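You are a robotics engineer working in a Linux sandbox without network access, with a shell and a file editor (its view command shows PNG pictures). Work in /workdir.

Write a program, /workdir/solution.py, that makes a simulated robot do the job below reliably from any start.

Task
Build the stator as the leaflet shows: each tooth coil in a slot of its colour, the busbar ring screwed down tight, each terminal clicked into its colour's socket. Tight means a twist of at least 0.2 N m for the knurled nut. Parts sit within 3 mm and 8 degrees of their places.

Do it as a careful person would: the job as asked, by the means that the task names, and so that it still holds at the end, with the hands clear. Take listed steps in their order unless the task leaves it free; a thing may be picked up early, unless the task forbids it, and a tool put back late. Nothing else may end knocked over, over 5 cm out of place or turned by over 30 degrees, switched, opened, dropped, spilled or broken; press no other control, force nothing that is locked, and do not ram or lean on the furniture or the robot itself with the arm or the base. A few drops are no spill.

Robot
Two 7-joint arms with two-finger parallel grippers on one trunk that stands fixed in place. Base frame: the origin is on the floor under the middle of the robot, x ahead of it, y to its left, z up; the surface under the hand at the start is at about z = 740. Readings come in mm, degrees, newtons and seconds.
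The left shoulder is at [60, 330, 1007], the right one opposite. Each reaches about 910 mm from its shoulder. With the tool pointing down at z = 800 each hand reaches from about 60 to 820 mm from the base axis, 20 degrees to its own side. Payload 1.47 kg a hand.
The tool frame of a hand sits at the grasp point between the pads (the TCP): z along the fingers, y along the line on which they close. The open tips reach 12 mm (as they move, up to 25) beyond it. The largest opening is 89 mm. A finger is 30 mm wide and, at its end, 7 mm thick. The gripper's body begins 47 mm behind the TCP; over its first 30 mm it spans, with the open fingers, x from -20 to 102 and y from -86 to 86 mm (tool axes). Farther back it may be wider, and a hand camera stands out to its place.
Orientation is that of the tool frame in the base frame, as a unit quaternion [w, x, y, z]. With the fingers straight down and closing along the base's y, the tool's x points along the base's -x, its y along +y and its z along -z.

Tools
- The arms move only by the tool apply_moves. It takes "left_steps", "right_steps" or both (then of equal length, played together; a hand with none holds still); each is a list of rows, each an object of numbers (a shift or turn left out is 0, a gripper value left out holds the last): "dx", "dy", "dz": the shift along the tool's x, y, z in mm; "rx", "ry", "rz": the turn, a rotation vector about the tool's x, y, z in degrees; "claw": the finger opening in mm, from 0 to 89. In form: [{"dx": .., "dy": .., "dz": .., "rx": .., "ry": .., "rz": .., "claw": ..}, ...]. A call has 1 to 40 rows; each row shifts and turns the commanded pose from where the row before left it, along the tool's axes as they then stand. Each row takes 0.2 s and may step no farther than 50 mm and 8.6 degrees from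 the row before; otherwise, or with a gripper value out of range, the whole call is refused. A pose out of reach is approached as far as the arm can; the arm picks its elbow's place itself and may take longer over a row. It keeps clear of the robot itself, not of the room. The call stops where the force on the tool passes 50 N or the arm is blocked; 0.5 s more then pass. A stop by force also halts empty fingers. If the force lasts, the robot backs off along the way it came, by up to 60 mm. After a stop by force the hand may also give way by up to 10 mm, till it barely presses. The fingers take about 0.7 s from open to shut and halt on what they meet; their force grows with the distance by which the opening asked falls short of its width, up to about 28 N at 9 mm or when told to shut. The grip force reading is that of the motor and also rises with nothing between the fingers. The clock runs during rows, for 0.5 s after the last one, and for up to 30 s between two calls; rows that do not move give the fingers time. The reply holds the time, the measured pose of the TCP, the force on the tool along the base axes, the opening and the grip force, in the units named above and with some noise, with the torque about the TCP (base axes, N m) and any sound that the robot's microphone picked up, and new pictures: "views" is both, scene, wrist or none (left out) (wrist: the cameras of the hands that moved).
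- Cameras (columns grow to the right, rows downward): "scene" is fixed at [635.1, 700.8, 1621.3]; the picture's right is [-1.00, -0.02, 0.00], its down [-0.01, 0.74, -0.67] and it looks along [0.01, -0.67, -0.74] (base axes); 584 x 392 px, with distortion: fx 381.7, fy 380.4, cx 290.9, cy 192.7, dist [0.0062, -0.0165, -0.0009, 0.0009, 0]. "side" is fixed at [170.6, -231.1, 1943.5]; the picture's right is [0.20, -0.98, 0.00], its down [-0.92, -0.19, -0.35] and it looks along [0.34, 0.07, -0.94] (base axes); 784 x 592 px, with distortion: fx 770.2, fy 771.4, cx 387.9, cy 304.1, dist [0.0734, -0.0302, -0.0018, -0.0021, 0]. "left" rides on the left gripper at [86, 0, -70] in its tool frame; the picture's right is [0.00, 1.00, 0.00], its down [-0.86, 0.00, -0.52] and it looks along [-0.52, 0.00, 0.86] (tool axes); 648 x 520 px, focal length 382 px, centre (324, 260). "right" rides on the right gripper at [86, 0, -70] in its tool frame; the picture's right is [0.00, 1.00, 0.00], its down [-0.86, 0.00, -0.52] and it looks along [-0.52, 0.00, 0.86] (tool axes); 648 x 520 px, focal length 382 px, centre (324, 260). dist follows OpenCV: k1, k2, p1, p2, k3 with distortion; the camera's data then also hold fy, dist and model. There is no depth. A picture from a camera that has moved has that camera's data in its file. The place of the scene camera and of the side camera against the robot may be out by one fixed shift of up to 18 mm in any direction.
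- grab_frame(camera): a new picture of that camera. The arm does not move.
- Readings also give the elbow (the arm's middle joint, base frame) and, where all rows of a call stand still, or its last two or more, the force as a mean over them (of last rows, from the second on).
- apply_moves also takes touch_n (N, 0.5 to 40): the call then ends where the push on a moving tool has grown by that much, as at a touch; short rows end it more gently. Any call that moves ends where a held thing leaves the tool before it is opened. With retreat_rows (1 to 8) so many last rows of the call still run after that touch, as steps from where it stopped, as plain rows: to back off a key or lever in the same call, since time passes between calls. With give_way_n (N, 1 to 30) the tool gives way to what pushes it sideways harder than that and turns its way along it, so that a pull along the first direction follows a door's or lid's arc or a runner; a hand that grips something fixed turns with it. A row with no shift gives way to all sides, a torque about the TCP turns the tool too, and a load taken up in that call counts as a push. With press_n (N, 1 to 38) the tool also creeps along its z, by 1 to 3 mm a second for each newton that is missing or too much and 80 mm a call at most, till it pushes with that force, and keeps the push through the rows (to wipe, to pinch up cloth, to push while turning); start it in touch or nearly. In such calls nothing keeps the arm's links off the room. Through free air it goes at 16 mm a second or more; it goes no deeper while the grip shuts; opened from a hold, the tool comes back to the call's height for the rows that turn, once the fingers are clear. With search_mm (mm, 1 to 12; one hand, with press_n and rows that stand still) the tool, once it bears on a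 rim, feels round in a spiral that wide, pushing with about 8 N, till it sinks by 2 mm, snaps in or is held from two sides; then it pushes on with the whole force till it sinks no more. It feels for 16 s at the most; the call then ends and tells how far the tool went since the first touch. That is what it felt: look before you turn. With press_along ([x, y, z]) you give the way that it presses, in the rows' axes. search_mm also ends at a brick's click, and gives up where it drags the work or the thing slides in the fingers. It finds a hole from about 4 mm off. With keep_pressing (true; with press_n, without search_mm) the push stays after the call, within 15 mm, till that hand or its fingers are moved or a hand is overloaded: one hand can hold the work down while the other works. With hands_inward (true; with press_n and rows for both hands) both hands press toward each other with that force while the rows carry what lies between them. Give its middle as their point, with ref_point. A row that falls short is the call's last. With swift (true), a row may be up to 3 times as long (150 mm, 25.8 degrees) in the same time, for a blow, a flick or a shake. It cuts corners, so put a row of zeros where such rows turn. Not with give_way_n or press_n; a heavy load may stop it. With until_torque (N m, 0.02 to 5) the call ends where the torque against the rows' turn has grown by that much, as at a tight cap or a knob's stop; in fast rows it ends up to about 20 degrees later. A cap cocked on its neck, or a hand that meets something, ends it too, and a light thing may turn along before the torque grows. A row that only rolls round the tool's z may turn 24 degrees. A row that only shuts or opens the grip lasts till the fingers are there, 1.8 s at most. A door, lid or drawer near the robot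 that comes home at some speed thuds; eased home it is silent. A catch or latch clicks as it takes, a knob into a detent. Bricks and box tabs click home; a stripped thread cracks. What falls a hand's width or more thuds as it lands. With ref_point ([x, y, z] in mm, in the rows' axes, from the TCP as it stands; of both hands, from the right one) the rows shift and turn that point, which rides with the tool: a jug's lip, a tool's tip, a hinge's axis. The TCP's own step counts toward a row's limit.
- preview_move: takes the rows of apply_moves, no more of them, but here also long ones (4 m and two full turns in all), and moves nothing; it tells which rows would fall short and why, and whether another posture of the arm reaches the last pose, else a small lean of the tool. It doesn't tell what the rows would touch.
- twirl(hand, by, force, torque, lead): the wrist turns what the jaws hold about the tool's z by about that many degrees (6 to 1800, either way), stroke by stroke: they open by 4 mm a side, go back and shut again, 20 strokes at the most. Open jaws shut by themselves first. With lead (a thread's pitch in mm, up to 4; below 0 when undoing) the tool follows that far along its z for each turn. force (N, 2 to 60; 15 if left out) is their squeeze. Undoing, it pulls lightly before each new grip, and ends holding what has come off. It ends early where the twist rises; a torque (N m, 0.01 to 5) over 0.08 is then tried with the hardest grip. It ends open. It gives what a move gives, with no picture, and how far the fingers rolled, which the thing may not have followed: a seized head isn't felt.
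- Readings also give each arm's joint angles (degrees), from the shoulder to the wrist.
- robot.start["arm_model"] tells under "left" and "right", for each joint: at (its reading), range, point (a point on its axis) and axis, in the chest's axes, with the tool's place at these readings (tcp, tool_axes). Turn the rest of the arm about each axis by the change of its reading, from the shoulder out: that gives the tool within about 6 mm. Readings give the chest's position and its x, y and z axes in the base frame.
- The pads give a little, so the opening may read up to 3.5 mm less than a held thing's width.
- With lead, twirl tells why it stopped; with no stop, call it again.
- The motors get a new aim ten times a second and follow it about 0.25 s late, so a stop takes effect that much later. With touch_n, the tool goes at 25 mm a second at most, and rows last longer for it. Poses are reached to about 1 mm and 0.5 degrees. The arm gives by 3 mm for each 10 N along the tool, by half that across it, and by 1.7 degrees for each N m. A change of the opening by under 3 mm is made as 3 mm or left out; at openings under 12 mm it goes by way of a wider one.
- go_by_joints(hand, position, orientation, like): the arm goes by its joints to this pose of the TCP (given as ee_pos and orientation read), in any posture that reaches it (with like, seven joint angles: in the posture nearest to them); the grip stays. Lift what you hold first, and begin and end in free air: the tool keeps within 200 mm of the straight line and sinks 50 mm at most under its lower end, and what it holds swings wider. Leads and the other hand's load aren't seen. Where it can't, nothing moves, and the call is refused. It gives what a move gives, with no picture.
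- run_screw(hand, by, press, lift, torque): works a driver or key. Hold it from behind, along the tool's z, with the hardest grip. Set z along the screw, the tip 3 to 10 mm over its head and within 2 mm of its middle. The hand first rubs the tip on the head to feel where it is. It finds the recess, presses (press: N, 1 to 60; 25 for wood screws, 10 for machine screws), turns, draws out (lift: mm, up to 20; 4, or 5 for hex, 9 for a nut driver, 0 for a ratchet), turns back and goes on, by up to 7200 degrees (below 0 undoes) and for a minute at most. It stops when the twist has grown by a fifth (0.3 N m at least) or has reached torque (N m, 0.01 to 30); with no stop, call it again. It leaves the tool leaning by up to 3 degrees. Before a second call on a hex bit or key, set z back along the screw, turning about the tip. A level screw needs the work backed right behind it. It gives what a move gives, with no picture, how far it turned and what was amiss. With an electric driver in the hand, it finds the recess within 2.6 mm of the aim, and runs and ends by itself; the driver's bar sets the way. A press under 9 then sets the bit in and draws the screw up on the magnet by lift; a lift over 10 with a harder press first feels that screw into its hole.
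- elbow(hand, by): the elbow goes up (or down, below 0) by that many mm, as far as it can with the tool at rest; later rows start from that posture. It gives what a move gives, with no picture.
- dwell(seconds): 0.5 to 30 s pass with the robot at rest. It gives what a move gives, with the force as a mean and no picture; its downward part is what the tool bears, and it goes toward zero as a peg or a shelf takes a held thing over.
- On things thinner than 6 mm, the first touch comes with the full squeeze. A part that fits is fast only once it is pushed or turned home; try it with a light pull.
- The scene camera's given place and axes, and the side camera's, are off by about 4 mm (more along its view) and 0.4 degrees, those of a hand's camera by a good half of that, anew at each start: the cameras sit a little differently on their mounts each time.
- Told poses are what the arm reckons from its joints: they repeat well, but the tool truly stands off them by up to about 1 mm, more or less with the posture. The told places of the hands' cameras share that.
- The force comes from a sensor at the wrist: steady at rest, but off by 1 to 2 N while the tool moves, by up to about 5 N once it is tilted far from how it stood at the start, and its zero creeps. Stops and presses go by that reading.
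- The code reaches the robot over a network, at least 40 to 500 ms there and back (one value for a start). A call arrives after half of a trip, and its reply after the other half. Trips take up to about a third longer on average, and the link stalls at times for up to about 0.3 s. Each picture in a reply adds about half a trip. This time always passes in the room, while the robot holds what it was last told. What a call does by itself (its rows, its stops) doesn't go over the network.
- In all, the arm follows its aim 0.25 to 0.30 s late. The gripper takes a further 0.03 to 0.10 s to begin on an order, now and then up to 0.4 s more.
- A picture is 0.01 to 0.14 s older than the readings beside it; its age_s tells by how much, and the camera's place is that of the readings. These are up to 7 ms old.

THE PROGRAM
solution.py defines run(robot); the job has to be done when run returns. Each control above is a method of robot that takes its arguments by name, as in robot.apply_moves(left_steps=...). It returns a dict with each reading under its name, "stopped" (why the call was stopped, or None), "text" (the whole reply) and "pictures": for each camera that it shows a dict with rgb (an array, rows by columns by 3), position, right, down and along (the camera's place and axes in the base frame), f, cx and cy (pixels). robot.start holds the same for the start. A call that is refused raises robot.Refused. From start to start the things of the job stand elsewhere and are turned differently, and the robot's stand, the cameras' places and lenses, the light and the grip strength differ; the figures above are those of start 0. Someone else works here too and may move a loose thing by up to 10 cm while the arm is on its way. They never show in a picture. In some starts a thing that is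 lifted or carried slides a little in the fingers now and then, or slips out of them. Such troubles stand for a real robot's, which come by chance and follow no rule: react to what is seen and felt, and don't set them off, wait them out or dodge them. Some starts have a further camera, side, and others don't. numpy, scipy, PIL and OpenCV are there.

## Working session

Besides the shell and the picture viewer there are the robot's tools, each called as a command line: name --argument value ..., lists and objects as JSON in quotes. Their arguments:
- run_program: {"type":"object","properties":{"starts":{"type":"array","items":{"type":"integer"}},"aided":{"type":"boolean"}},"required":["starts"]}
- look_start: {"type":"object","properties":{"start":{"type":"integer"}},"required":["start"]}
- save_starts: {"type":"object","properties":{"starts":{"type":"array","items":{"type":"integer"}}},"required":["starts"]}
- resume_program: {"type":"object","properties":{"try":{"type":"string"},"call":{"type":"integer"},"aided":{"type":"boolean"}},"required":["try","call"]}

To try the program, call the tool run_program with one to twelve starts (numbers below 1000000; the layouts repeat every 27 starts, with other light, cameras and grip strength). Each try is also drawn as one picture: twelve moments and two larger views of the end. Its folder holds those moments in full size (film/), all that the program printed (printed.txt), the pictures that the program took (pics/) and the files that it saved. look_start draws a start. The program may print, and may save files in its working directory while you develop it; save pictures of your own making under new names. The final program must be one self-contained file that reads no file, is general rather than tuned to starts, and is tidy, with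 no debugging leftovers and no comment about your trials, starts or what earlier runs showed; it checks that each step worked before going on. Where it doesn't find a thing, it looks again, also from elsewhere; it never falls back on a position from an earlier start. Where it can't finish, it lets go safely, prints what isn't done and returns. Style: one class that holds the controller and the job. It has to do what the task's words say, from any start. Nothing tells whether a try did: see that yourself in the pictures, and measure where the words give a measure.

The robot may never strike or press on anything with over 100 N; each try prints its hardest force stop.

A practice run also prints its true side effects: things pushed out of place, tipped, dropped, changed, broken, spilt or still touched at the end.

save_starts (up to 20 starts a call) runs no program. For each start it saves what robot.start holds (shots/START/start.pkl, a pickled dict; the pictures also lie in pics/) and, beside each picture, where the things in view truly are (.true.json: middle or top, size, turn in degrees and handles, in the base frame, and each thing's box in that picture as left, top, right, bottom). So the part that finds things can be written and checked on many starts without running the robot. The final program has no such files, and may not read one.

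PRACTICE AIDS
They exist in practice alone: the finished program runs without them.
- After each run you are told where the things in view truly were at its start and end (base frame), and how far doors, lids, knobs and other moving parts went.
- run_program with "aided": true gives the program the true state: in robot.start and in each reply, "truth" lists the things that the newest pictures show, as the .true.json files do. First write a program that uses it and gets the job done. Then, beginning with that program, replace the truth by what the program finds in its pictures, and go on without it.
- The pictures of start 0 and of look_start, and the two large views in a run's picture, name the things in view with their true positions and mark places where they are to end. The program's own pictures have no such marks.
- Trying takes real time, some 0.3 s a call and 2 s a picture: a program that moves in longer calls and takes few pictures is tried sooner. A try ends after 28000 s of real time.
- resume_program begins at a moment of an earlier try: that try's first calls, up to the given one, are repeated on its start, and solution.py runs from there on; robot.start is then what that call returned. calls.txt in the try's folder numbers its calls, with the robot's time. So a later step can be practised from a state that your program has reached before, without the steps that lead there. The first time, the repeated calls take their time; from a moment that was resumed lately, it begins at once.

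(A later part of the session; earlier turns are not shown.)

View /tmp/m.png

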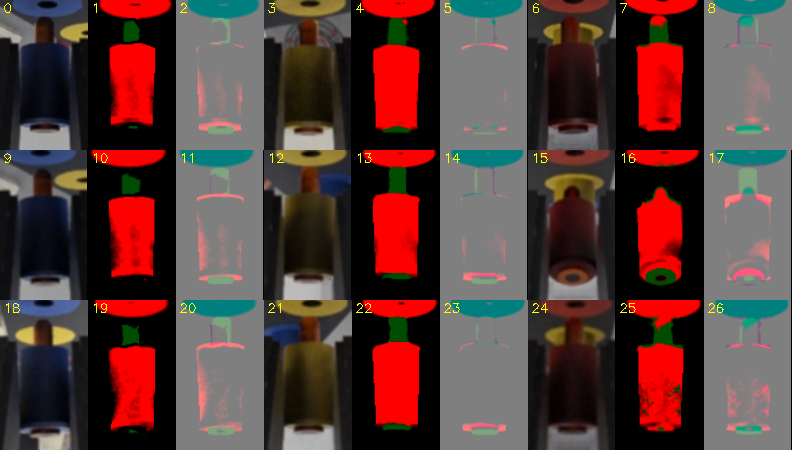

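```bash
cd /workdir; wc -l src/*.py dev/*.py; cat src/00_head.py src/10_arm.py
```

```text
  123 src/00_head.py
  157 src/10_arm.py
  128 src/20_move.py
  267 src/30_see.py
  162 src/40_find.py
  163 src/50_plan.py
  217 src/60_job.py
   42 dev/ba.py
   16 dev/colstat.py
    7 dev/ed.py
   11 dev/layouts.py
  135 dev/lib.py
   20 dev/mont.py
   28 dev/off.py
   18 dev/rec.py
   35 dev/rect.py
   17 dev/slides.py
   25 dev/t_close.py
   29 dev/t_plan.py
   34 dev/t_see.py
   17 dev/t_see2.py
   58 dev/tail.py
   17 dev/vis.py
 1726 total
"""Builds the stator: nine tooth coils, the busbar ring with its two nuts, three terminals.

Lengths are in mm and angles in degrees; a pose is a 4 x 4 matrix in the robot's base frame.
The parts are found in the pictures of the two hand cameras by drawing their known shapes over
the coloured areas. A part goes to its place in one grip where an arm can do that, and by way of
a free spot on the table where none can.
"""
import itertools
from functools import cmp_to_key
from types import SimpleNamespace as Record

import cv2
import numpy as np
from scipy.optimize import least_squares
from scipy.spatial.transform import Rotation


def shift(x=0.0, y=0.0, z=0.0):
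    pose = np.eye(4)
    pose[:3, 3] = x, y, z
    return pose


def turn(x=0.0, y=0.0, z=0.0):
    """The turn by this rotation vector."""
    pose = np.eye(4)
    pose[:3, :3] = cv2.Rodrigues(np.radians([x, y, z], dtype=float))[0]
    return pose


def tool(point, yaw, pitch=0.0):
    """A hand pose: fingers down, the camera on the side of yaw, the tips swung that way by pitch."""
    return shift(*point) @ turn(z=yaw) @ turn(x=180) @ turn(y=pitch)


def apply(pose, points):
    return np.asarray(points, float) @ pose[:3, :3].T + pose[:3, 3]


def heading(vector):
    return np.degrees(np.arctan2(vector[1], vector[0]))


def angle_between(first, second):
    return np.degrees(Rotation.from_matrix(first[:3, :3].T @ second[:3, :3]).magnitude())


def circle(radius, x=0.0, y=0.0, corners=24):
    angles = np.arange(corners) * 2 * np.pi / corners
    return np.c_[x + radius * np.cos(angles), y + radius * np.sin(angles)]


def prism(outline, bottom, top, layer=None, strength=1.0):
    """A convex piece of a shape; layer is the index of its tint, None where it has no colour."""
    corners = np.array([(x, y, z) for z in (bottom, top) for x, y in outline], float)
    ink = tuple(255 * strength * (layer == index) for index in range(3))
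    return Record(corners=corners, low=corners.min(0), high=corners.max(0), ink=ink)


def wedge(*edges):
    """An outline that is symmetric about the x axis, from pairs of x and half width."""
    return [(x, side * half) for x, half in edges for side in (1, -1)]


HANDS = ("left", "right")
COLOURS = ("red", "yellow", "blue")
# Hue from, hue to, usual saturation.
TINTS = {"red": (-25, 10, 0.6), "yellow": (32, 70, 0.6), "blue": (195, 250, 0.55),
         "copper": (10, 31, 0.6), "brass": (27, 65, 0.38)}
BODY_TINTS = ("red", "brass", "blue")   # brass takes in yellow

# The parts in their own frames. A coil's x points to its dovetail, the ring's y to its sockets,
# a terminal's z to its pin. The rests are the ways in which a part lies still on the table.
SOCKET_SPACING, SOCKET_OFFSET, RING_HEIGHT = 32.0, 72.0, 12.0
COIL_HEIGHT, NUT_HEIGHT, TERMINAL_BODY, TERMINAL_LENGTH = 62.0, 14.0, 23.5, 33.5
SHAPES = {
    "coil": Record(
        middle=(0, 0, 31), radius=19, reach=36,
        pieces=[prism(wedge((-12, 10), (-2, 13), (12, 13)), 58, COIL_HEIGHT, 0),
                prism(wedge((-12, 9.5), (-9.7, 9.5)), 0, 48),
                prism(wedge((-9.7, 10.5), (-8.4, 10.5)), 0, 58, 0),
                prism(wedge((-8.4, 10), (-2, 11.8), (10.5, 11.8)), 4.5, 56, 1),
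                prism(wedge((10.5, 13), (12, 13)), 0, 58, 0),
                prism(wedge((12, 3.7), (16.5, 5.3)), 0, 48, 0, 0.3),
                prism(wedge((16.5, 5.3), (17.8, 5.8)), 0, 48)],
        rests=[np.eye(4), shift(z=13) @ turn(x=90), shift(z=13) @ turn(x=-90),
               shift(z=12) @ turn(y=-90), shift(z=17.8) @ turn(y=90)]),
    "ring": Record(
        middle=(0, 20, 6), radius=112, reach=112,
        pieces=[piece for index in range(3) for x in [(index - 1) * SOCKET_SPACING] for piece in (
            prism(circle(11.25, x, SOCKET_OFFSET), RING_HEIGHT - 0.1, RING_HEIGHT, index),
            prism(circle(3, x, SOCKET_OFFSET), RING_HEIGHT, RING_HEIGHT + 0.1))],
        rests=[np.eye(4)]),
    "nut": Record(
        middle=(0, 0, 7), radius=13, reach=15,
        pieces=[prism(circle(12.8), 0, NUT_HEIGHT, 0)],
        rests=[np.eye(4), shift(z=12.8) @ turn(y=90)]),
    "terminal": Record(
        middle=(0, 0, 16), radius=18, reach=18,
        pieces=[prism(circle(3.5), 0, 1.3, 1), prism(circle(7.5), 1.3, TERMINAL_BODY, 0),
                prism(circle(2.7), TERMINAL_BODY, TERMINAL_LENGTH - 0.5, 1)],
        rests=[shift(z=7.5) @ turn(y=90), np.eye(4)]),
}

# The housing, whose frame lies on the table under the middle of its bore.
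DOT_RADIUS, RIM_TOP = 70.3, 62.3
DOTS = np.c_[circle(DOT_RADIUS, corners=9), np.full(9, RIM_TOP)]
SLOT_RADIUS, BORE_FLOOR = 43.0, 14.0
STUDS, POST_TOP, STUD_TOP = ((0.0, 90.0), (0.0, -100.0)), 76.0, 104.0
RING_SEAT = shift(z=POST_TOP) @ turn(z=-90)
RING_TOP = POST_TOP + RING_HEIGHT
THREAD_START, THREAD_PITCH = RING_TOP + 7.0, 1.0
NUT_TORQUE, CLICK_FORCE = 0.3, 21.0

NOMINAL_TABLE = 740.0
CARRY_HEIGHT = 126.0    # over the table; nothing but the leaflet is taller
WIDE_OPEN = 89.0
ARM_REACH = 641.0       # from the shoulder to the wrist, with the elbow still a little bent


class StatorBuilder:
    """The controller of both arms, and the job."""

    def __init__(self, robot):
        self.robot, self.reply = robot, robot.start
        self.arms = {hand: self.read_arm(hand) for hand in HANDS}
        self.table = NOMINAL_TABLE
        self.housing = None
        self.slot_colours = []
        self.furniture = []     # outlines of the leaflet and the terminal holder
        self.parts = []         # the loose parts, as last seen
        self.places = []        # where each part belongs, in the leaflet's order

    # ------------------------------------------------------------------ the arms' geometry

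    def read_arm(self, hand):
        start = self.robot.start
        model, picture = start["arm_model"][hand], start["pictures"][hand]
        chest, tcp, camera = shift(*start["chest position"]), shift(*model["tcp"]), np.eye(4)
        for pose, axes in ((chest, start["chest axes"]), (tcp, model["tool_axes"]),
                           (camera, [picture["right"], picture["down"], picture["along"]])):
            pose[:3, :3] = Rotation.from_matrix(np.array(axes).T).as_matrix()
        axes = np.array(model["axis"]) @ chest[:3, :3].T
        points, aim = apply(chest, model["point"]), self.measured(hand)
        unmount = np.eye(4)
        unmount[:3, :3] = camera[:3, :3].T @ (chest @ tcp)[:3, :3]
        return Record(at=np.array(model["at"]), limits=np.array(model["range"]), points=points,
                      axes=axes / np.linalg.norm(axes, axis=1)[:, None], tcp=chest @ tcp,
                      shoulder=points[0], side=np.sign(points[0, 1]), aim=aim, unmount=unmount,
                      lens=shift(*camera[:3, :3].T @ (picture["position"] - aim[:3, 3])),
                      housing=None, load=None, parked=False)

    def forward(self, hand, joints):
        """For rows of joint angles: the tool's poses, and a point on each joint's axis and that axis."""
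        arm = self.arms[hand]
        poses, points, axes = np.tile(np.eye(4), (len(joints), 1, 1)), [], []
        for point, axis, change in zip(arm.points, arm.axes, np.radians(joints - arm.at).T):
            points.append(poses[:, :3, :3] @ point + poses[:, :3, 3])
            axes.append(poses[:, :3, :3] @ axis)
            step = np.tile(np.eye(4), (len(joints), 1, 1))
            step[:, :3, :3] = Rotation.from_rotvec(change[:, None] * axis).as_matrix()
            step[:, :3, 3] = point - step[:, :3, :3] @ point
            poses = poses @ step
        return poses @ arm.tcp, np.stack(points, 1), np.stack(axes, 1)

    def inverse(self, hand, poses, like=None):
        """Elbow-up joint angles for these poses, and a cost for each: infinite where out of reach."""
        arm = self.arms[hand]
        if like is None:
            wrists = poses[:, :3, 3] - 247 * poses[:, :3, 2] - arm.shoulder
            joints = np.tile([0.0, 15, 0, 100, 0, 65, 0], (len(poses), 1))
            joints[:, 0] = heading(wrists.T) * arm.axes[0, 2]
            now, _, axes = self.forward(hand, joints)
            offsets = Rotation.from_matrix(now[:, :3, :3].transpose(0, 2, 1) @ poses[:, :3, :3]).as_quat()
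            sense = np.sign(axes[0, 6] @ now[0, :3, 2])
            joints[:, 6] = sense * np.degrees(2 * np.arctan2(offsets[:, 2], offsets[:, 3]))
        else:
            joints = np.array(like, float)
            joints[:, 2] = 0
        moving = [0, 1, 3, 4, 5, 6]
        for _ in range(16):
            now, points, axes = self.forward(hand, joints)
            spin = Rotation.from_matrix(poses[:, :3, :3] @ now[:, :3, :3].transpose(0, 2, 1)).as_rotvec()
            error = np.c_[poses[:, :3, 3] - now[:, :3, 3], 200 * spin]
            slopes = np.concatenate([np.cross(axes, now[:, None, :3, 3] - points), 200 * axes], 2)[:, moving]
            step = np.degrees(np.linalg.solve(slopes @ slopes.transpose(0, 2, 1) + 30 * np.eye(6),
                                              slopes @ error[..., None])[..., 0])
            joints[:, moving] += step * np.minimum(1, 20 / (np.abs(step).max(1, keepdims=True) + 1e-9))
        if like is None:
            joints[:, 6] = (joints[:, 6] + 180) % 360 - 180
        spare = np.minimum(joints - arm.limits[:, 0], arm.limits[:, 1] - joints).min(1)
        slack = ARM_REACH - np.linalg.norm(points[:, 5] - arm.shoulder, axis=1)
        reached = ((np.linalg.norm(error, axis=1) < 0.5) & (spare > 6) & (slack > 0) & (joints[:, 5] > 12)
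                   & (joints[:, 1] > -60) & (np.abs(joints[:, 4]) < 110) & (points[:, 5:, 0].min(1) > 200))
        cost = (np.maximum(0, 1 - spare / 25) + np.maximum(0, 1 - slack / 20)
                + np.maximum(0, 1 - joints[:, 5] / 35) + np.abs(joints[:, 6]) / 400)
        return joints, np.where(reached, cost, np.inf)

    @staticmethod
    def fingertip(opening):
        """How far the fingertips reach past the tool's grasp point."""
        return np.sqrt(55.0 ** 2 - (opening / 2 - 8.93) ** 2) - 30.04

    def finger_points(self, *openings):
        """Points on the fingers' edges in the tool's frame, at each of these openings."""
        return np.array([(x, side * (opening / 2 + y), self.fingertip(opening) - back)
                         for opening in openings for side in (1, -1) for y, back, span in (
                             (0, 0, 5), (7, 0, 5), (12.5, 8, 5), (0, 9, 2), (7, 9, 2), (0, 18, 2),
                             (12.5, 18, 3), (0, 28, 2), (12.5, 28, 3))
                         for x in np.linspace(-15, 15, span)])

    def hand_balls(self, *openings):
        """Balls (x, y, z, radius) in the tool's frame that together cover the hand and its camera."""
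        half = max(openings) / 2
        balls = [(0, side * y, z, radius) for side in (1, -1) for y, z, radius in (
            (half + 12, -22, 17), (half + 20, -42, 18), (34, -66, 24), (20, -110, 38))]
        balls += [(0, 0, -70, 25), (-41, 0, -90, 20), (-41, 0, -110, 20), (50, 0, -76, 20),
                  (84, 0, -72, 25), (0, 0, -160, 52), (0, 0, -205, 52), (0, 0, -250, 55)]
        fingers = self.finger_points(*openings)
        return np.vstack([np.c_[fingers, np.zeros(len(fingers))], balls])

    # ------------------------------------------------------------------ what is in the way

    @staticmethod
    def block(pose, half_x, half_y, radius, top):
        """An obstacle that stands on the table: a rectangle round a pose, grown by a radius."""
        return [pose[0, 3], pose[1, 3], np.radians(heading(pose[:3, 0])), half_x, half_y, radius, top]

    def outline(self, part, margin=3.0):
        top = self.corners(part)[:, 2].max() + margin / 3
        if part.kind == "ring":
            return [self.block(part.pose, 0, 0, 58 + margin, top),
                    self.block(part.pose @ shift(5), 95, 0, 13 + margin, top),
                    self.block(part.pose @ shift(0, 68), 46, 18, margin, top)]
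        points = self.corners(part)[:, :2].astype(np.float32)
        centre, (length, width), yaw = cv2.minAreaRect(points)
        if self.is_round(part.kind, part.pose):
            return [self.block(shift(*centre), 0, 0, length / 2 + margin, top)]
        return [self.block(shift(*centre) @ turn(z=yaw), length / 2, width / 2, margin, top)]

    def fixture(self):
        """The outlines of the housing and of what is fitted to it so far; its plate comes first."""
        housing, level = self.housing, self.table
        rows = [self.block(housing @ shift(0, -4), 104, 121, 3, level + 21),
                self.block(housing, 0, 0, 80, level + RIM_TOP + 1),
                self.block(housing, 0, 0, 57, level + POST_TOP)]
        for stud in STUDS:
            rows += [self.block(housing @ shift(*stud), 0, 0, 11, level + POST_TOP),
                     self.block(housing @ shift(*stud), 0, 0, 6, level + STUD_TOP + 2)]
        for place in self.places:
            if place.filled and place.kind != "coil":
                rows += self.outline(Record(kind=place.kind, pose=housing @ place.pose), 1.0)
        return rows

    def obstacles(self, without=None):
        rows = self.furniture + (self.fixture() if self.housing is not None else [])
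        return rows + [row for part in self.parts if part is not without for row in self.outline(part)]

    @staticmethod
    def gaps(rows, points):
        """How far each point lies beside each obstacle (below zero: within it), and how far over it."""
        x, y, yaw, half_x, half_y, radius, top = np.array(rows, float).reshape(-1, 7).T
        east, north = points[..., :1] - x, points[..., 1:2] - y
        along = np.abs(east * np.cos(yaw) + north * np.sin(yaw)) - half_x
        across = np.abs(north * np.cos(yaw) - east * np.sin(yaw)) - half_y
        beside = np.hypot(np.maximum(along, 0), np.maximum(across, 0)) + np.minimum(np.maximum(along, across), 0)
        return beside - radius, points[..., 2:] - top

    def clearance(self, poses, balls, rows, floor):
        """For each tool pose, the least room that these balls keep from the obstacles and a floor."""
        centres = np.einsum("nij,bj->nbi", poses[:, :3, :3], balls[:, :3]) + poses[:, None, :3, 3]
        beside, above = self.gaps(rows, centres)
        room = np.where((beside > 0) & (above > 0), np.hypot(beside, above), np.maximum(beside, above))
        return (np.minimum(room.min(2, initial=np.inf), centres[..., 2] - floor) - balls[:, 3]).min(1)

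    def on_table(self, point):
        """Whether a point lies on the bench, off the housing and the furniture."""
        rows = self.furniture + self.fixture()[:1]
        return abs(point[1] - self.housing[1, 3]) < 650 and self.gaps(rows, point)[0].min() > -3
```

```bash
cd /workdir; cat src/20_move.py src/30_see.py
```

```text
    # ------------------------------------------------------------------ moving

    def measured(self, hand):
        pose = shift(*self.reply[hand + "_ee_pos"])
        pose[:3, :3] = Rotation.from_quat(np.roll(self.reply[hand + "_orientation"], -1)).as_matrix()
        return pose

    def opening(self, hand):
        return self.reply[hand + "_grip_width"]

    def check_load(self, hand):
        arm = self.arms[hand]
        if arm.load and self.opening(hand) < arm.load.width - 4:
            kind, arm.load = arm.load.kind, None
            raise RuntimeError(f"the {kind} slipped out of the fingers")

    def play(self, hand, rows, **options):
        self.arms[hand].parked = False
        self.reply = self.robot.apply_moves(**{hand + "_steps": rows}, **options)
        return not self.reply["stopped"]

    def line(self, hand, goal, step=30.0, claw=None, touch=None):
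        """Moves the tool straight to a pose. With touch, tells whether it got there without one."""
        arm = self.arms[hand]
        start, way = arm.aim, goal[:3, 3] - arm.aim[:3, 3]
        spin = Rotation.from_matrix(start[:3, :3].T @ goal[:3, :3]).as_rotvec(degrees=True)
        count = int(min(40, max(1, np.ceil(np.linalg.norm(way) / step), np.ceil(np.linalg.norm(spin) / 7))))
        rows = [dict(zip(("dx", "dy", "dz", "rx", "ry", "rz"), map(float, np.r_[
            (start @ turn(*spin * index / count))[:3, :3].T @ way, spin] / count))) for index in range(count)]
        if claw is not None:
            rows[0]["claw"] = float(claw)
        arrived = self.play(hand, rows, **({"touch_n": touch} if touch else {}))
        if arrived:
            arm.aim = goal
        elif "on the row's line" in self.reply["stopped"]:
            share = (self.measured(hand)[:3, 3] - start[:3, 3]) @ way / (way @ way + 1e-9)
            arm.aim = shift(*way * (share - 1)) @ goal
        else:
            arm.aim = self.measured(hand)
        self.check_load(hand)
        if not arrived and not touch:
            raise RuntimeError(f"the {hand} hand was stopped on its way")
        return arrived

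    def rise(self, hand, height, **options):
        return self.line(hand, shift(z=height) @ self.arms[hand].aim, **options)

    def lower(self, hand, goal, touch=4.0, step=4.0):
        """Goes gently to a pose till something is felt; returns by how much the tool ends over it."""
        self.line(hand, goal, step=step, touch=touch)
        return self.measured(hand)[2, 3] - goal[2, 3]

    def set_claw(self, hand, opening):
        self.play(hand, [{"claw": float(opening)}])

    def push_down(self, hand, force, search=None):
        """Presses straight down with this force, after feeling round for a hole if search is given."""
        arm = self.arms[hand]
        options = {"search_mm": search} if search else {}
        self.play(hand, [{"dz": 0.0}] * 10, press_n=force, press_along=[float(-v) for v in arm.aim[2, :3]],
                  **options)
        arm.aim = self.measured(hand)
        self.check_load(hand)

    def carried_balls(self, hand):
        balls, load = self.hand_balls(self.opening(hand)), self.arms[hand].load
        if load:
            shape = SHAPES[load.kind]
            points = (np.array([(*point, 0) for point in circle(shape.reach, corners=12)]) if load.kind == "ring"
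                      else self.corners(Record(kind=load.kind, pose=np.eye(4)))[::3])
            balls = np.vstack([balls, np.c_[apply(np.linalg.inv(load.grip), points), np.zeros(len(points))]])
        return balls

    def rise_clear(self, hand):
        """Lifts the hand, with whatever it holds, to the carrying height."""
        height = -self.clearance(self.arms[hand].aim[None], self.carried_balls(hand), [], self.table + CARRY_HEIGHT)[0]
        if height > 1:
            self.rise(hand, height)

    def route(self, hand, start, end, depth=3):
        """Postures that lead from one to another with the hand kept at the carrying height."""
        path = np.linspace(start, end, 13)
        poses = self.forward(hand, path)[0]
        room = self.clearance(poses, self.carried_balls(hand), self.furniture, self.table + CARRY_HEIGHT)
        lack = max(0, min(room[0], room[-1], 0) - room.min())
        if depth == 0 or lack < 3 and np.abs(end - start).max() < 100:
            return [end]
        joints, cost = self.inverse(hand, (shift(z=lack + 10) @ poses[6])[None], path[6:7])
        middle = joints[0] if np.isfinite(cost[0]) else path[6] - (0, 3 + lack / 8, 0, 0, 0, 0, 0)
        return self.route(hand, start, middle, depth - 1) + self.route(hand, middle, end, depth - 1)

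    def swing(self, hand, joints, depth=2):
        """Goes to a posture by the joints, in halves where the whole way is refused."""
        arm = self.arms[hand]
        pose = self.forward(hand, joints[None])[0][0]
        try:
            self.reply = self.robot.go_by_joints(
                hand=hand, position=pose[:3, 3].tolist(), like=joints.tolist(),
                orientation=np.roll(Rotation.from_matrix(pose[:3, :3]).as_quat(), 1).tolist())
        except self.robot.Refused as refusal:
            if depth == 0:
                raise RuntimeError(f"the {hand} arm finds no way: {refusal}") from None
            self.swing(hand, (joints + self.reply[hand + "_joint angles"]) / 2, depth - 1)
            return self.swing(hand, joints, depth - 1)
        arm.parked, arm.aim = False, self.measured(hand) if self.reply["stopped"] else pose
        self.check_load(hand)
        if self.reply["stopped"]:
            raise RuntimeError(f"the {hand} arm was stopped on its way")

    def travel(self, hand, goal):
        """Brings the hand through free air to a pose at the carrying height or over it."""
        joints, cost = self.inverse(hand, goal[None])
        if np.isinf(cost[0]):
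            raise RuntimeError(f"a pose is out of the {hand} arm's reach")
        self.rise_clear(hand)
        for posture in self.route(hand, np.array(self.reply[hand + "_joint angles"]), joints[0]):
            self.swing(hand, posture)

    def park(self, hand):
        arm = self.arms[hand]
        if not arm.parked:
            self.travel(hand, tool(arm.shoulder + (320, 230 * arm.side, 80), 35 * arm.side))
            arm.parked = True

    def work_with(self, hand):
        """Takes the other arm out of the way."""
        self.park(HANDS[1 - HANDS.index(hand)])

    # ------------------------------------------------------------------ pictures

    def view_from(self, hand, reply):
        """The hand camera's picture in a reply, with how strongly each pixel has each tint."""
        picture = reply["pictures"][hand]
        rgb = cv2.GaussianBlur(picture["rgb"].astype(np.float32), (0, 0), 0.7)
        sample = rgb[::4, ::4].reshape(-1, 3)
        bright = sample.max(1)
        grey = sample[(bright > 60) & (bright < 240) & (np.ptp(sample, axis=1) < 0.25 * bright)]
        if len(grey) > 500:
            rgb /= np.median(grey / grey.mean(1, keepdims=True), 0)
        hue = (cv2.cvtColor(rgb, cv2.COLOR_RGB2HSV)[..., 0] + 60) % 360 - 60
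        saturation = np.ptp(rgb, axis=2) / (rgb.max(2) + 8)
        tints = {name: np.clip(np.minimum(hue - low, high - hue) / 4 + 0.5, 0, 1)
                 * np.clip(2 * saturation / usual - 0.5, 0, 1)
                 for name, (low, high, usual) in TINTS.items()}
        told = shift(*reply[hand + "_ee_pos"])
        told[:3, :3] = Rotation.from_matrix(
            np.array([picture["right"], picture["down"], picture["along"]]).T).as_matrix()
        view = Record(hand=hand, rgb=rgb, hue=hue, tints=tints, told=told, focal=picture["f"],
                      centre=np.array([picture["cx"], picture["cy"]]) - 0.5,
                      pose=told @ self.arms[hand].lens)
        view.tool = told @ self.arms[hand].unmount
        view.clear = self.clear_area(view, reply[hand + "_grip_width"])
        view.cores = [cv2.erode((tints[name] > 0.5).astype(np.uint8), np.ones((3, 3))) for name in BODY_TINTS]
        view.owner = np.argmin([cv2.distanceTransform(1 - core, cv2.DIST_L2, 3) for core in view.cores], 0)
        view.coloured = sum(tints.values()) > 0.5
        return view

    def clear_area(self, view, opening):
        """The part of a picture that is off its border and not hidden by the fingers."""
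        clear = np.zeros(view.hue.shape, np.uint8)
        clear[2:-2, 2:-2] = 1
        for side, profile in itertools.product((1, -1), (((-1, 1), (8, 1), (14, -8), (14, -38), (-1, -38)),
                                                         ((5, -38), (20, -38), (40, -65), (5, -65)))):
            corners = [(x, side * (opening / 2 + y), self.fingertip(opening) + z) for x in (-16, 16) for y, z in profile]
            outline = self.project(view, apply(view.tool, corners))
            cv2.fillConvexPoly(clear, cv2.convexHull(outline.astype(np.int32)), 0)
        return clear.astype(bool)

    @staticmethod
    def project(view, points, pose=None):
        pose = view.pose if pose is None else pose
        local = (points - pose[:3, 3]) @ pose[:3, :3]
        return local[..., :2] / np.maximum(local[..., 2:], 1) * view.focal + view.centre

    @staticmethod
    def unproject(view, pixels, height):
        """Where the rays through these pixels meet the level plane at this height."""
        pixels = np.atleast_2d(pixels)
        rays = np.c_[(pixels - view.centre) / view.focal, np.ones(len(pixels))] @ view.pose[:3, :3].T
        eye = view.pose[:3, 3]
        return eye + rays * ((height - eye[2]) / np.minimum(rays[:, 2], -0.05))[:, None]

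    def in_sight(self, view, points):
        columns, rows = np.round(self.project(view, points)).astype(int).T
        height, width = view.clear.shape
        return view.clear[np.clip(rows, 0, height - 1), np.clip(columns, 0, width - 1)]

    @staticmethod
    def blobs(view, mask, least=12):
        """The connected areas of a mask that are wholly in sight."""
        count, labels, stats, centres = cv2.connectedComponentsWithStats(mask.astype(np.uint8))
        cut = set(np.unique(labels[~view.clear]))
        return [Record(labels=labels, label=label, box=stats[label, :4], area=stats[label, 4],
                       pixel=centres[label])
                for label in range(1, count) if stats[label, 4] >= least and label not in cut]

    def spots(self, view, height, diameter):
        """Round coloured marks of this size, taken to lie level at this height."""
        found = []
        for colour in COLOURS:
            for blob in self.blobs(view, view.tints[colour] > 0.5):
                point, right, below = self.unproject(view, blob.pixel + [(0, 0), (1, 0), (0, 1)], height)
                size = np.sqrt(blob.area * np.linalg.norm(np.cross(right - point, below - point)) * 4 / np.pi)
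                if 0.75 < size / diameter < 1.35:
                    found.append(Record(colour=colour, pixel=blob.pixel, point=point))
        return found

    # ------------------------------------------------------------------ fitting shapes to pictures

    @staticmethod
    def tints_of(part):
        return {"ring": COLOURS, "nut": ("brass",)}.get(part.kind, (part.colour, "copper"))

    @staticmethod
    def is_round(kind, pose):
        """Whether the part looks alike from all sides as it stands."""
        return kind in ("nut", "terminal") and abs(pose[2, 2]) > 0.9

    @staticmethod
    def middle(part):
        return apply(part.pose, SHAPES[part.kind].middle)

    @staticmethod
    def corners(part):
        return apply(part.pose, np.vstack([piece.corners for piece in SHAPES[part.kind].pieces]))

    def window(self, view, part, pixels, margin):
        """A box round these pixels, with the part's tints as they show there and each one's weight.
        Copper fades at a slant, so it counts for less where little of it shows."""
        limit = np.array(view.hue.shape[::-1])
        left, top = np.clip(pixels.min(0) - margin, 0, limit - 2).astype(int)
        right, bottom = np.clip(pixels.max(0) + margin, (left + 2, top + 2), limit).astype(int)
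        area = np.s_[top:bottom, left:right]
        shown, weight = np.zeros((2, bottom - top, right - left, 3), np.float32)
        for layer, name in enumerate(self.tints_of(part)):
            shown[..., layer], weight[..., layer] = view.tints[name][area], view.clear[area]
            if name == "copper":
                weight[..., layer] *= np.clip(2 * shown[..., layer].sum() / (shown.sum() + 1e-6), 0.3, 0.8)
        return Record(view=view, area=area, corner=np.array([left, top]), shown=shown * weight, weight=weight)

    def draw(self, window, kind, pose, fine=3):
        """The tints that a part at this pose would show in a window."""
        eye = apply(np.linalg.inv(pose), window.view.pose[:3, 3])

        def far_first(first, second):
            for axis in (2, 0):
                if first.high[axis] <= second.low[axis]:
                    return -1 if eye[axis] > second.low[axis] else 1
                if second.high[axis] <= first.low[axis]:
                    return 1 if eye[axis] > first.low[axis] else -1
            return 0

        height, width, _ = window.shown.shape
        canvas = np.zeros((height * fine, width * fine, 3), np.uint8)
        for piece in sorted(SHAPES[kind].pieces, key=cmp_to_key(far_first)):
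            pixels = (self.project(window.view, apply(pose, piece.corners)) - window.corner + 0.5) * fine - 0.5
            outline = cv2.convexHull(np.round(np.clip(pixels, -9999, 9999) * 16).astype(np.int32))
            cv2.fillConvexPoly(canvas, outline, piece.ink, cv2.LINE_8, 4)
        return cv2.resize(canvas, (width, height), interpolation=cv2.INTER_AREA) * window.weight / 255

    def match(self, window, kind, pose):
        """The share of the drawn and the shown tints that agree."""
        drawn = self.draw(window, kind, pose)
        return float(np.minimum(drawn, window.shown).sum() / (np.maximum(drawn, window.shown).sum() + 1e-6))

    def fit(self, window, part, free=(0, 1, 5), axes=np.eye(4)):
        """Moves a part till its drawing matches the picture, and returns how well it then does.
        free picks from the three shifts and the three turns along the given axes."""
        frame = axes.copy()
        frame[:3, 3] = self.middle(part)
        local = np.linalg.inv(frame) @ part.pose
        pixel = np.linalg.norm(frame[:3, 3] - window.view.pose[:3, 3]) / window.view.focal
        lever = 0.7 * SHAPES[part.kind].radius

        def pose_at(values):
            change = np.zeros(6)
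            change[list(free)] = values * pixel
            return frame @ shift(*change[:3]) @ turn(*np.degrees(change[3:] / lever)) @ local

        def drawn(values, blur):
            return cv2.GaussianBlur(self.draw(window, part.kind, pose_at(values)), (0, 0), blur).ravel()

        values, unit = np.zeros(len(free)), np.eye(len(free))
        for blur in (2.0, 1.0):
            wanted = cv2.GaussianBlur(window.shown, (0, 0), blur).ravel()
            for _ in range(5):
                slopes = np.array([drawn(values + step, blur) - drawn(values - step, blur)
                                   for step in unit * 0.5 * blur]) / blur
                step = np.linalg.solve(slopes @ slopes.T + 0.02 * unit, slopes @ (wanted - drawn(values, blur)))
                values += np.clip(step, -2 * blur, 2 * blur)
                if np.abs(step).max() < 0.1 * blur:
                    break
        part.pose = pose_at(values)
        return self.match(window, part.kind, part.pose)

    def guesses(self, view, blob, kind, colour, rests, level):
        """The part in each of these rests and turned every way, laid over a blob: the best few."""
        left, top, width, height = blob.box
        window = self.window(view, Record(kind=kind, colour=colour),
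                             np.array([(left, top), (left + width, top + height)]), 6 + max(width, height) // 4)
        own = cv2.dilate((blob.labels[window.area] == blob.label).astype(np.uint8), np.ones((5, 5)))
        window.shown *= own[..., None]
        window.weight[view.coloured[window.area] & (own == 0)] = 0

        def centre_of(layers):
            moments = cv2.moments(layers.sum(2))
            return np.array([moments["m10"], moments["m01"]]) / (moments["m00"] + 1e-6) + window.corner

        found, pixel = [], centre_of(window.shown)
        for rest in rests:
            middle = apply(rest, SHAPES[kind].middle)
            point = self.unproject(view, pixel, level + middle[2])[0]
            for yaw in [0] if self.is_round(kind, rest) else range(0, 360, 30):
                pose = shift(*point) @ turn(z=yaw) @ shift(*-middle) @ rest
                drawn = self.draw(window, kind, pose, 1)
                if 0.5 < drawn.sum() / (window.shown.sum() + 1e-6) < 2.3:
                    pose = shift(*(point - self.unproject(view, centre_of(drawn), point[2])[0])) @ pose
                    found.append(Record(kind=kind, colour=colour, pose=pose, window=window,
                                        score=self.match(window, kind, pose)))
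        distinct = []
        for guess in sorted(found, key=lambda guess: -guess.score):
            if all(angle_between(guess.pose, other.pose) > 45 for other in distinct):
                distinct.append(guess)
        return distinct[:4]

    def explain(self, view, blob, kinds, level):
        """The part that a blob shows, or None. Unusual rests are tried where the usual ones fail."""
        best = None
        for rests, handicap in ((slice(0, 1), 0.0), (slice(1, None), 0.04)):
            for kind, colour in kinds:
                for guess in self.guesses(view, blob, kind, colour, SHAPES[kind].rests[rests], level):
                    if guess.score < (best.score - 0.15 if best else 0.45):
                        break
                    free = (0, 1) if self.is_round(kind, guess.pose) else (0, 1, 5)
                    score = self.fit(guess.window, guess, free) - handicap
                    if score > (best.score if best else 0.6):
                        best = Record(kind=kind, colour=colour, pose=guess.pose, level=level, score=score)
            if best and best.score > 0.8:
                break
        if best and best.kind == "nut" and self.is_round("nut", best.pose):
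            best.pose = shift(*self.hole_offset(view, best)) @ best.pose
        return best

    def hole_offset(self, view, nut):
        """From the middle of a level nut's face to the dark hole that the picture shows in it."""
        face = apply(nut.pose, np.c_[circle(8), np.full(24, NUT_HEIGHT)])
        mask = cv2.fillConvexPoly(np.zeros(view.hue.shape, np.uint8), self.project(view, face).astype(np.int32), 1)
        rows, columns = np.nonzero(mask & view.clear)
        level = view.rgb[rows, columns, 0]
        darkness = np.clip(2 - 3 * level / np.percentile(level, 60), 0, 1) if len(level) else level
        if darkness.sum() < 5:
            return np.zeros(3)
        pixel = darkness @ np.c_[columns, rows] / darkness.sum()
        return self.unproject(view, pixel, face[:, 2].mean())[0] - face.mean(0)

    def find_ring(self, view, level):
        """The ring, from two or three of its socket discs and the copper bars beside them, or None."""
        bars = np.vstack([np.c_[circle(radius), np.full(24, RING_HEIGHT)] for radius in range(38, 56, 2)])
        for first, second in itertools.combinations(self.spots(view, level + RING_HEIGHT, 21.7), 2):
            places = [(COLOURS.index(disc.colour) - 1) * SOCKET_SPACING for disc in (first, second)]
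            span = second.point - first.point
            if first.colour == second.colour or abs(np.linalg.norm(span) / (places[1] - places[0]) - 1) > 0.09:
                continue
            pose = shift(*first.point) @ turn(z=heading(span)) @ shift(-places[0], -SOCKET_OFFSET, -RING_HEIGHT)
            points = apply(pose, bars)
            columns, rows = np.round(self.project(view, points[self.in_sight(view, points)])).astype(int).T
            if len(rows) < 40 or view.tints["copper"][rows, columns].mean() > 0.08:
                ring = Record(kind="ring", colour=None, pose=pose, level=level)
                ring.score = self.fit(self.window(view, ring, self.project(view, self.corners(ring)), 6), ring)
                if ring.score > 0.6 and (len(rows) >= 40 or ring.score > 0.85):
                    return ring
        return None

    def find_parts(self, view, near=None, within=np.inf):
        """The loose parts that a picture shows, or those of them that lie near a point."""
        ring = self.find_ring(view, self.table)
        found = [ring] if ring and self.on_table(self.middle(ring)) else []
        for index, colour in enumerate(COLOURS):
            tint = view.tints[BODY_TINTS[index]] + view.tints["copper"] * (view.owner == index)
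            for blob in self.blobs(view, cv2.morphologyEx(tint, cv2.MORPH_CLOSE, np.ones((3, 3))) > 0.5, 60):
                own = (view.cores[index] > 0) & (blob.labels == blob.label)
                point = self.unproject(view, blob.pixel, self.table + 15)[0]
                if (own.sum() < max(15, 0.06 * blob.area) or not self.on_table(point)
                        or near is not None and np.linalg.norm((point - near)[:2]) > within
                        or ring and self.gaps(self.outline(ring), point)[0].min() < 0):
                    continue
                kinds = [("coil", colour), ("terminal", colour)]
                if colour == "yellow":
                    hue = np.median(view.hue[own])
                    kinds = kinds * int(hue > 41) + [("nut", None)] * int(hue < 47)
                part = self.explain(view, blob, kinds, self.table)
                if part and self.on_table(self.middle(part)):
                    found.append(part)
        return found
```

```bash
cd /workdir; cat src/40_find.py
```

```text
    # ------------------------------------------------------------------ finding things

    def snap(self, hand):
        self.play(hand, [{"dz": 0.0}], views="wrist")
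        self.check_load(hand)
        return self.view_from(hand, self.reply)

    def aimed(self, hand, point, yaw, pitch, distance):
        """The tool pose that has a point in the middle of the hand's picture, this far off."""
        arm, pose = self.arms[hand], tool((0, 0, 0), yaw, pitch)
        centre = apply(pose @ np.linalg.inv(arm.unmount) @ arm.lens, (0, 0, distance))
        return shift(*(point - centre)) @ pose

    def look_from(self, hand, pose):
        self.work_with(hand)
        self.travel(hand, pose)
        if self.opening(hand) < WIDE_OPEN - 5:
            self.set_claw(hand, WIDE_OPEN)
        return self.snap(hand)

    def viewpoints(self, hand, point, distance, slants):
        """Those poses that the arm can take for a look at a point, from pairs of yaw and pitch."""
        outward = heading(point - self.arms[hand].shoulder)
        poses = np.array([self.aimed(hand, point, outward + yaw, pitch, distance) for yaw, pitch in slants])
        room = self.clearance(poses, self.hand_balls(WIDE_OPEN), self.furniture, self.table + CARRY_HEIGHT)
        return poses[np.isfinite(self.inverse(hand, poses)[1]) & (room > 0)]

    def look_at(self, point, distance=330.0, attempt=0):
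        """A view of a point by the nearer hand; each attempt gives another one."""
        slants = [(0, 10), (70, 10), (-70, 10), (0, 31), (50, 31), (-50, 31), (0, 50), (130, 0), (-130, 0)]
        for hand in sorted(HANDS, key=lambda hand: np.linalg.norm(point - self.arms[hand].shoulder)):
            poses = self.viewpoints(hand, point, distance, slants)
            if len(poses):
                return self.look_from(hand, poses[attempt % len(poses)])
        raise RuntimeError("neither camera gets a view of the spot")

    def survey(self, attempt=0):
        """Views of the whole bench from high up; each attempt takes them from other places."""
        ahead, aside = ((0, 0), (-45, 90), (45, -90))[attempt % 3]
        views = []
        for hand in HANDS:
            side = self.arms[hand].side
            for x, y, pitch in ((700, 450, 31), (410, 450, 20), (410, 150, 20), (700, 150, 31)):
                point = np.array([x + ahead, side * (y + aside), self.table])
                views.append(self.look_from(hand, self.aimed(hand, point, 0, pitch, 470)))
        return views

    def find_housing(self, views):
        """Sets the housing's pose and its slots' colours from the nine dots on its rim."""
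        dots = [dot for view in views for dot in self.spots(view, self.table + RIM_TOP, 11.0)]
        points = np.array([dot.point for dot in dots]).reshape(-1, 3)
        chord, best = np.linalg.norm(DOTS[1] - DOTS[0]), (0, None, None)
        for first, second in itertools.permutations(points, 2):
            if abs(np.linalg.norm(second - first) - chord) < 5:
                yaw = heading(second - first) - heading(DOTS[1] - DOTS[0])
                pose = shift(*first) @ turn(z=yaw) @ shift(*-DOTS[0]) @ turn(z=-40 * round(yaw / 40))
                near = np.linalg.norm(apply(pose, DOTS)[:, None] - points, axis=2) < 10
                if near.any(1).all() and near.sum() > best[0]:
                    best = near.sum(), pose, near
        if best[0]:
            self.housing = best[1]
            self.slot_colours = [max(COLOURS, key=lambda colour: sum(
                dot.colour == colour for dot in itertools.compress(dots, row))) for row in best[2]]
        return sorted(self.slot_colours) == sorted(COLOURS * 3)

    def find_furniture(self, views):
        """Sets the outlines of the two pale things: the terminal holder and the leaning leaflet."""
        holder, paper = [], []
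        for view in views:
            level = view.rgb.mean(2)
            warmth = (view.rgb[..., 0] - view.rgb[..., 2]) / (level + 1)
            pale = (level > 1.08 * np.median(level[view.clear])) & (warmth > 0.035) & (warmth < 0.3)
            pale = cv2.morphologyEx(pale.astype(np.uint8), cv2.MORPH_OPEN, np.ones((5, 5)))
            for contour in cv2.findContours(pale, cv2.RETR_EXTERNAL, cv2.CHAIN_APPROX_NONE)[0]:
                top = self.unproject(view, contour[:, 0], self.table + 15)[:, :2]
                centre, size, yaw = cv2.minAreaRect(top.astype(np.float32))
                ahead, aside = centre - self.housing[:2, 3]
                if np.allclose(sorted(size), (44, 130), atol=7) and np.hypot(ahead, aside) > 160:
                    holder = [self.block(shift(*centre) @ turn(z=yaw), size[0] / 2, size[1] / 2, 6, self.table + 17)]
                elif min(size) > 90 and ahead > 150 and abs(aside) < 400:
                    paper.extend(self.unproject(view, contour[:, 0], self.table)[:, :2])
        self.furniture = holder + (self.leaflet_outline(np.array(paper)) if paper else [])
        return bool(paper)

    def leaflet_outline(self, points):
        """Steps that cover the leaflet, whose foot is the straight near edge of these points."""
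        def foot(yaw):
            local = points @ turn(z=yaw)[:2, :2]
            return local[local[:, 0] < np.percentile(local[:, 0], 0.5) + 9]

        yaw = max(np.arange(-25, 25, 0.5), key=lambda yaw: len(foot(yaw)) - 20 * foot(yaw)[:, 0].std())
        edge = foot(yaw)
        frame = turn(z=yaw) @ shift(np.percentile(edge[:, 0], 20), (edge[:, 1].min() + edge[:, 1].max()) / 2)
        return [self.block(frame @ shift(100 + back / 2), 100 - back / 2, np.ptp(edge[:, 1]) / 2, 4,
                           self.table + 40 + 1.8 * back) for back in range(0, 140, 20)]

    def dot_sightings(self, view, housing, within):
        """Pairs of a rim dot's number and the spot in the picture that shows it."""
        spots = self.spots(view, housing[2, 3] + RIM_TOP, 11.0)
        return [(index, spot) for index, point in enumerate(apply(housing, DOTS)) for spot in spots
                if spot.colour == self.slot_colours[index] and np.linalg.norm(spot.point - point) < within]

    def calibrate(self, hand):
        """Fits the camera's mounting, and the housing's pose as this arm reckons it, to the rim's dots."""
        arm = self.arms[hand]
        poses = self.viewpoints(hand, apply(self.housing, (0, 0, RIM_TOP)), 245,
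                                [(-150, -12), (-80, 12), (0, 35), (0, 0), (80, 12), (150, -12)])
        views = [self.look_from(hand, pose) for pose in poses]
        sightings = [(view, index, spot.pixel) for view in views
                     for index, spot in self.dot_sightings(view, self.housing, 14)]
        if len(sightings) < 18:
            raise RuntimeError(f"the {hand} camera sees too little of the housing's dots")

        def unpack(values):
            return (arm.lens @ shift(*values[:3]) @ turn(*values[3:6]),
                    self.housing @ shift(*values[6:9]) @ turn(z=values[9]))

        def misses(values):
            lens, housing = unpack(values)
            return np.concatenate([self.project(view, apply(housing, DOTS[index]), view.told @ lens) - pixel
                                   for view, index, pixel in sightings] + [values[:3] / 8, values[3:6]])

        arm.lens, arm.housing = unpack(least_squares(misses, np.zeros(10), loss="soft_l1", f_scale=0.5).x)
        self.housing, self.table = arm.housing, arm.housing[2, 3]

    def note(self, views, near=None, within=np.inf):
        """Brings the list of loose parts up to date with these views, or with a patch of them."""
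        def telling(part, view):
            ray = self.middle(part) - view.pose[:3, 3]
            return part.score + 0.3 * min(np.hypot(*ray[:2]) / -ray[2], 0.5) - np.linalg.norm(ray) / 1500

        def expected(part):
            return ((near is None or np.linalg.norm((self.middle(part) - near)[:2]) < within - 15)
                    and any(self.in_sight(view, self.corners(part)).all() for view in views))

        found = [(telling(part, view), part) for view in views for part in self.find_parts(view, near, within)]
        found.sort(key=lambda entry: (entry[1].kind != "ring", -entry[0]))
        kept = []
        for part in [part for _, part in found] + [part for part in self.parts if not expected(part)]:
            if not any(other.kind == part.kind == "ring" or self.gaps(self.outline(other), self.middle(part))[0].min() < 4
                       for other in kept):
                kept.append(part)
        self.parts = kept

    def get_bearings(self):
        """Finds the housing, the furniture and the loose parts, and calibrates both cameras."""
        for hand in HANDS:
            self.park(hand)
        views = []
        for attempt in range(3):
            views += self.survey(attempt)
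            if self.find_housing(views) and self.find_furniture(views):
                break
        if sorted(self.slot_colours) != sorted(COLOURS * 3):
            raise RuntimeError("the housing is not to be seen")
        for hand in HANDS[::-1]:
            self.calibrate(hand)
        for view in views:
            view.pose = view.told @ self.arms[view.hand].lens
        self.find_furniture(views)
        self.note(views)
```

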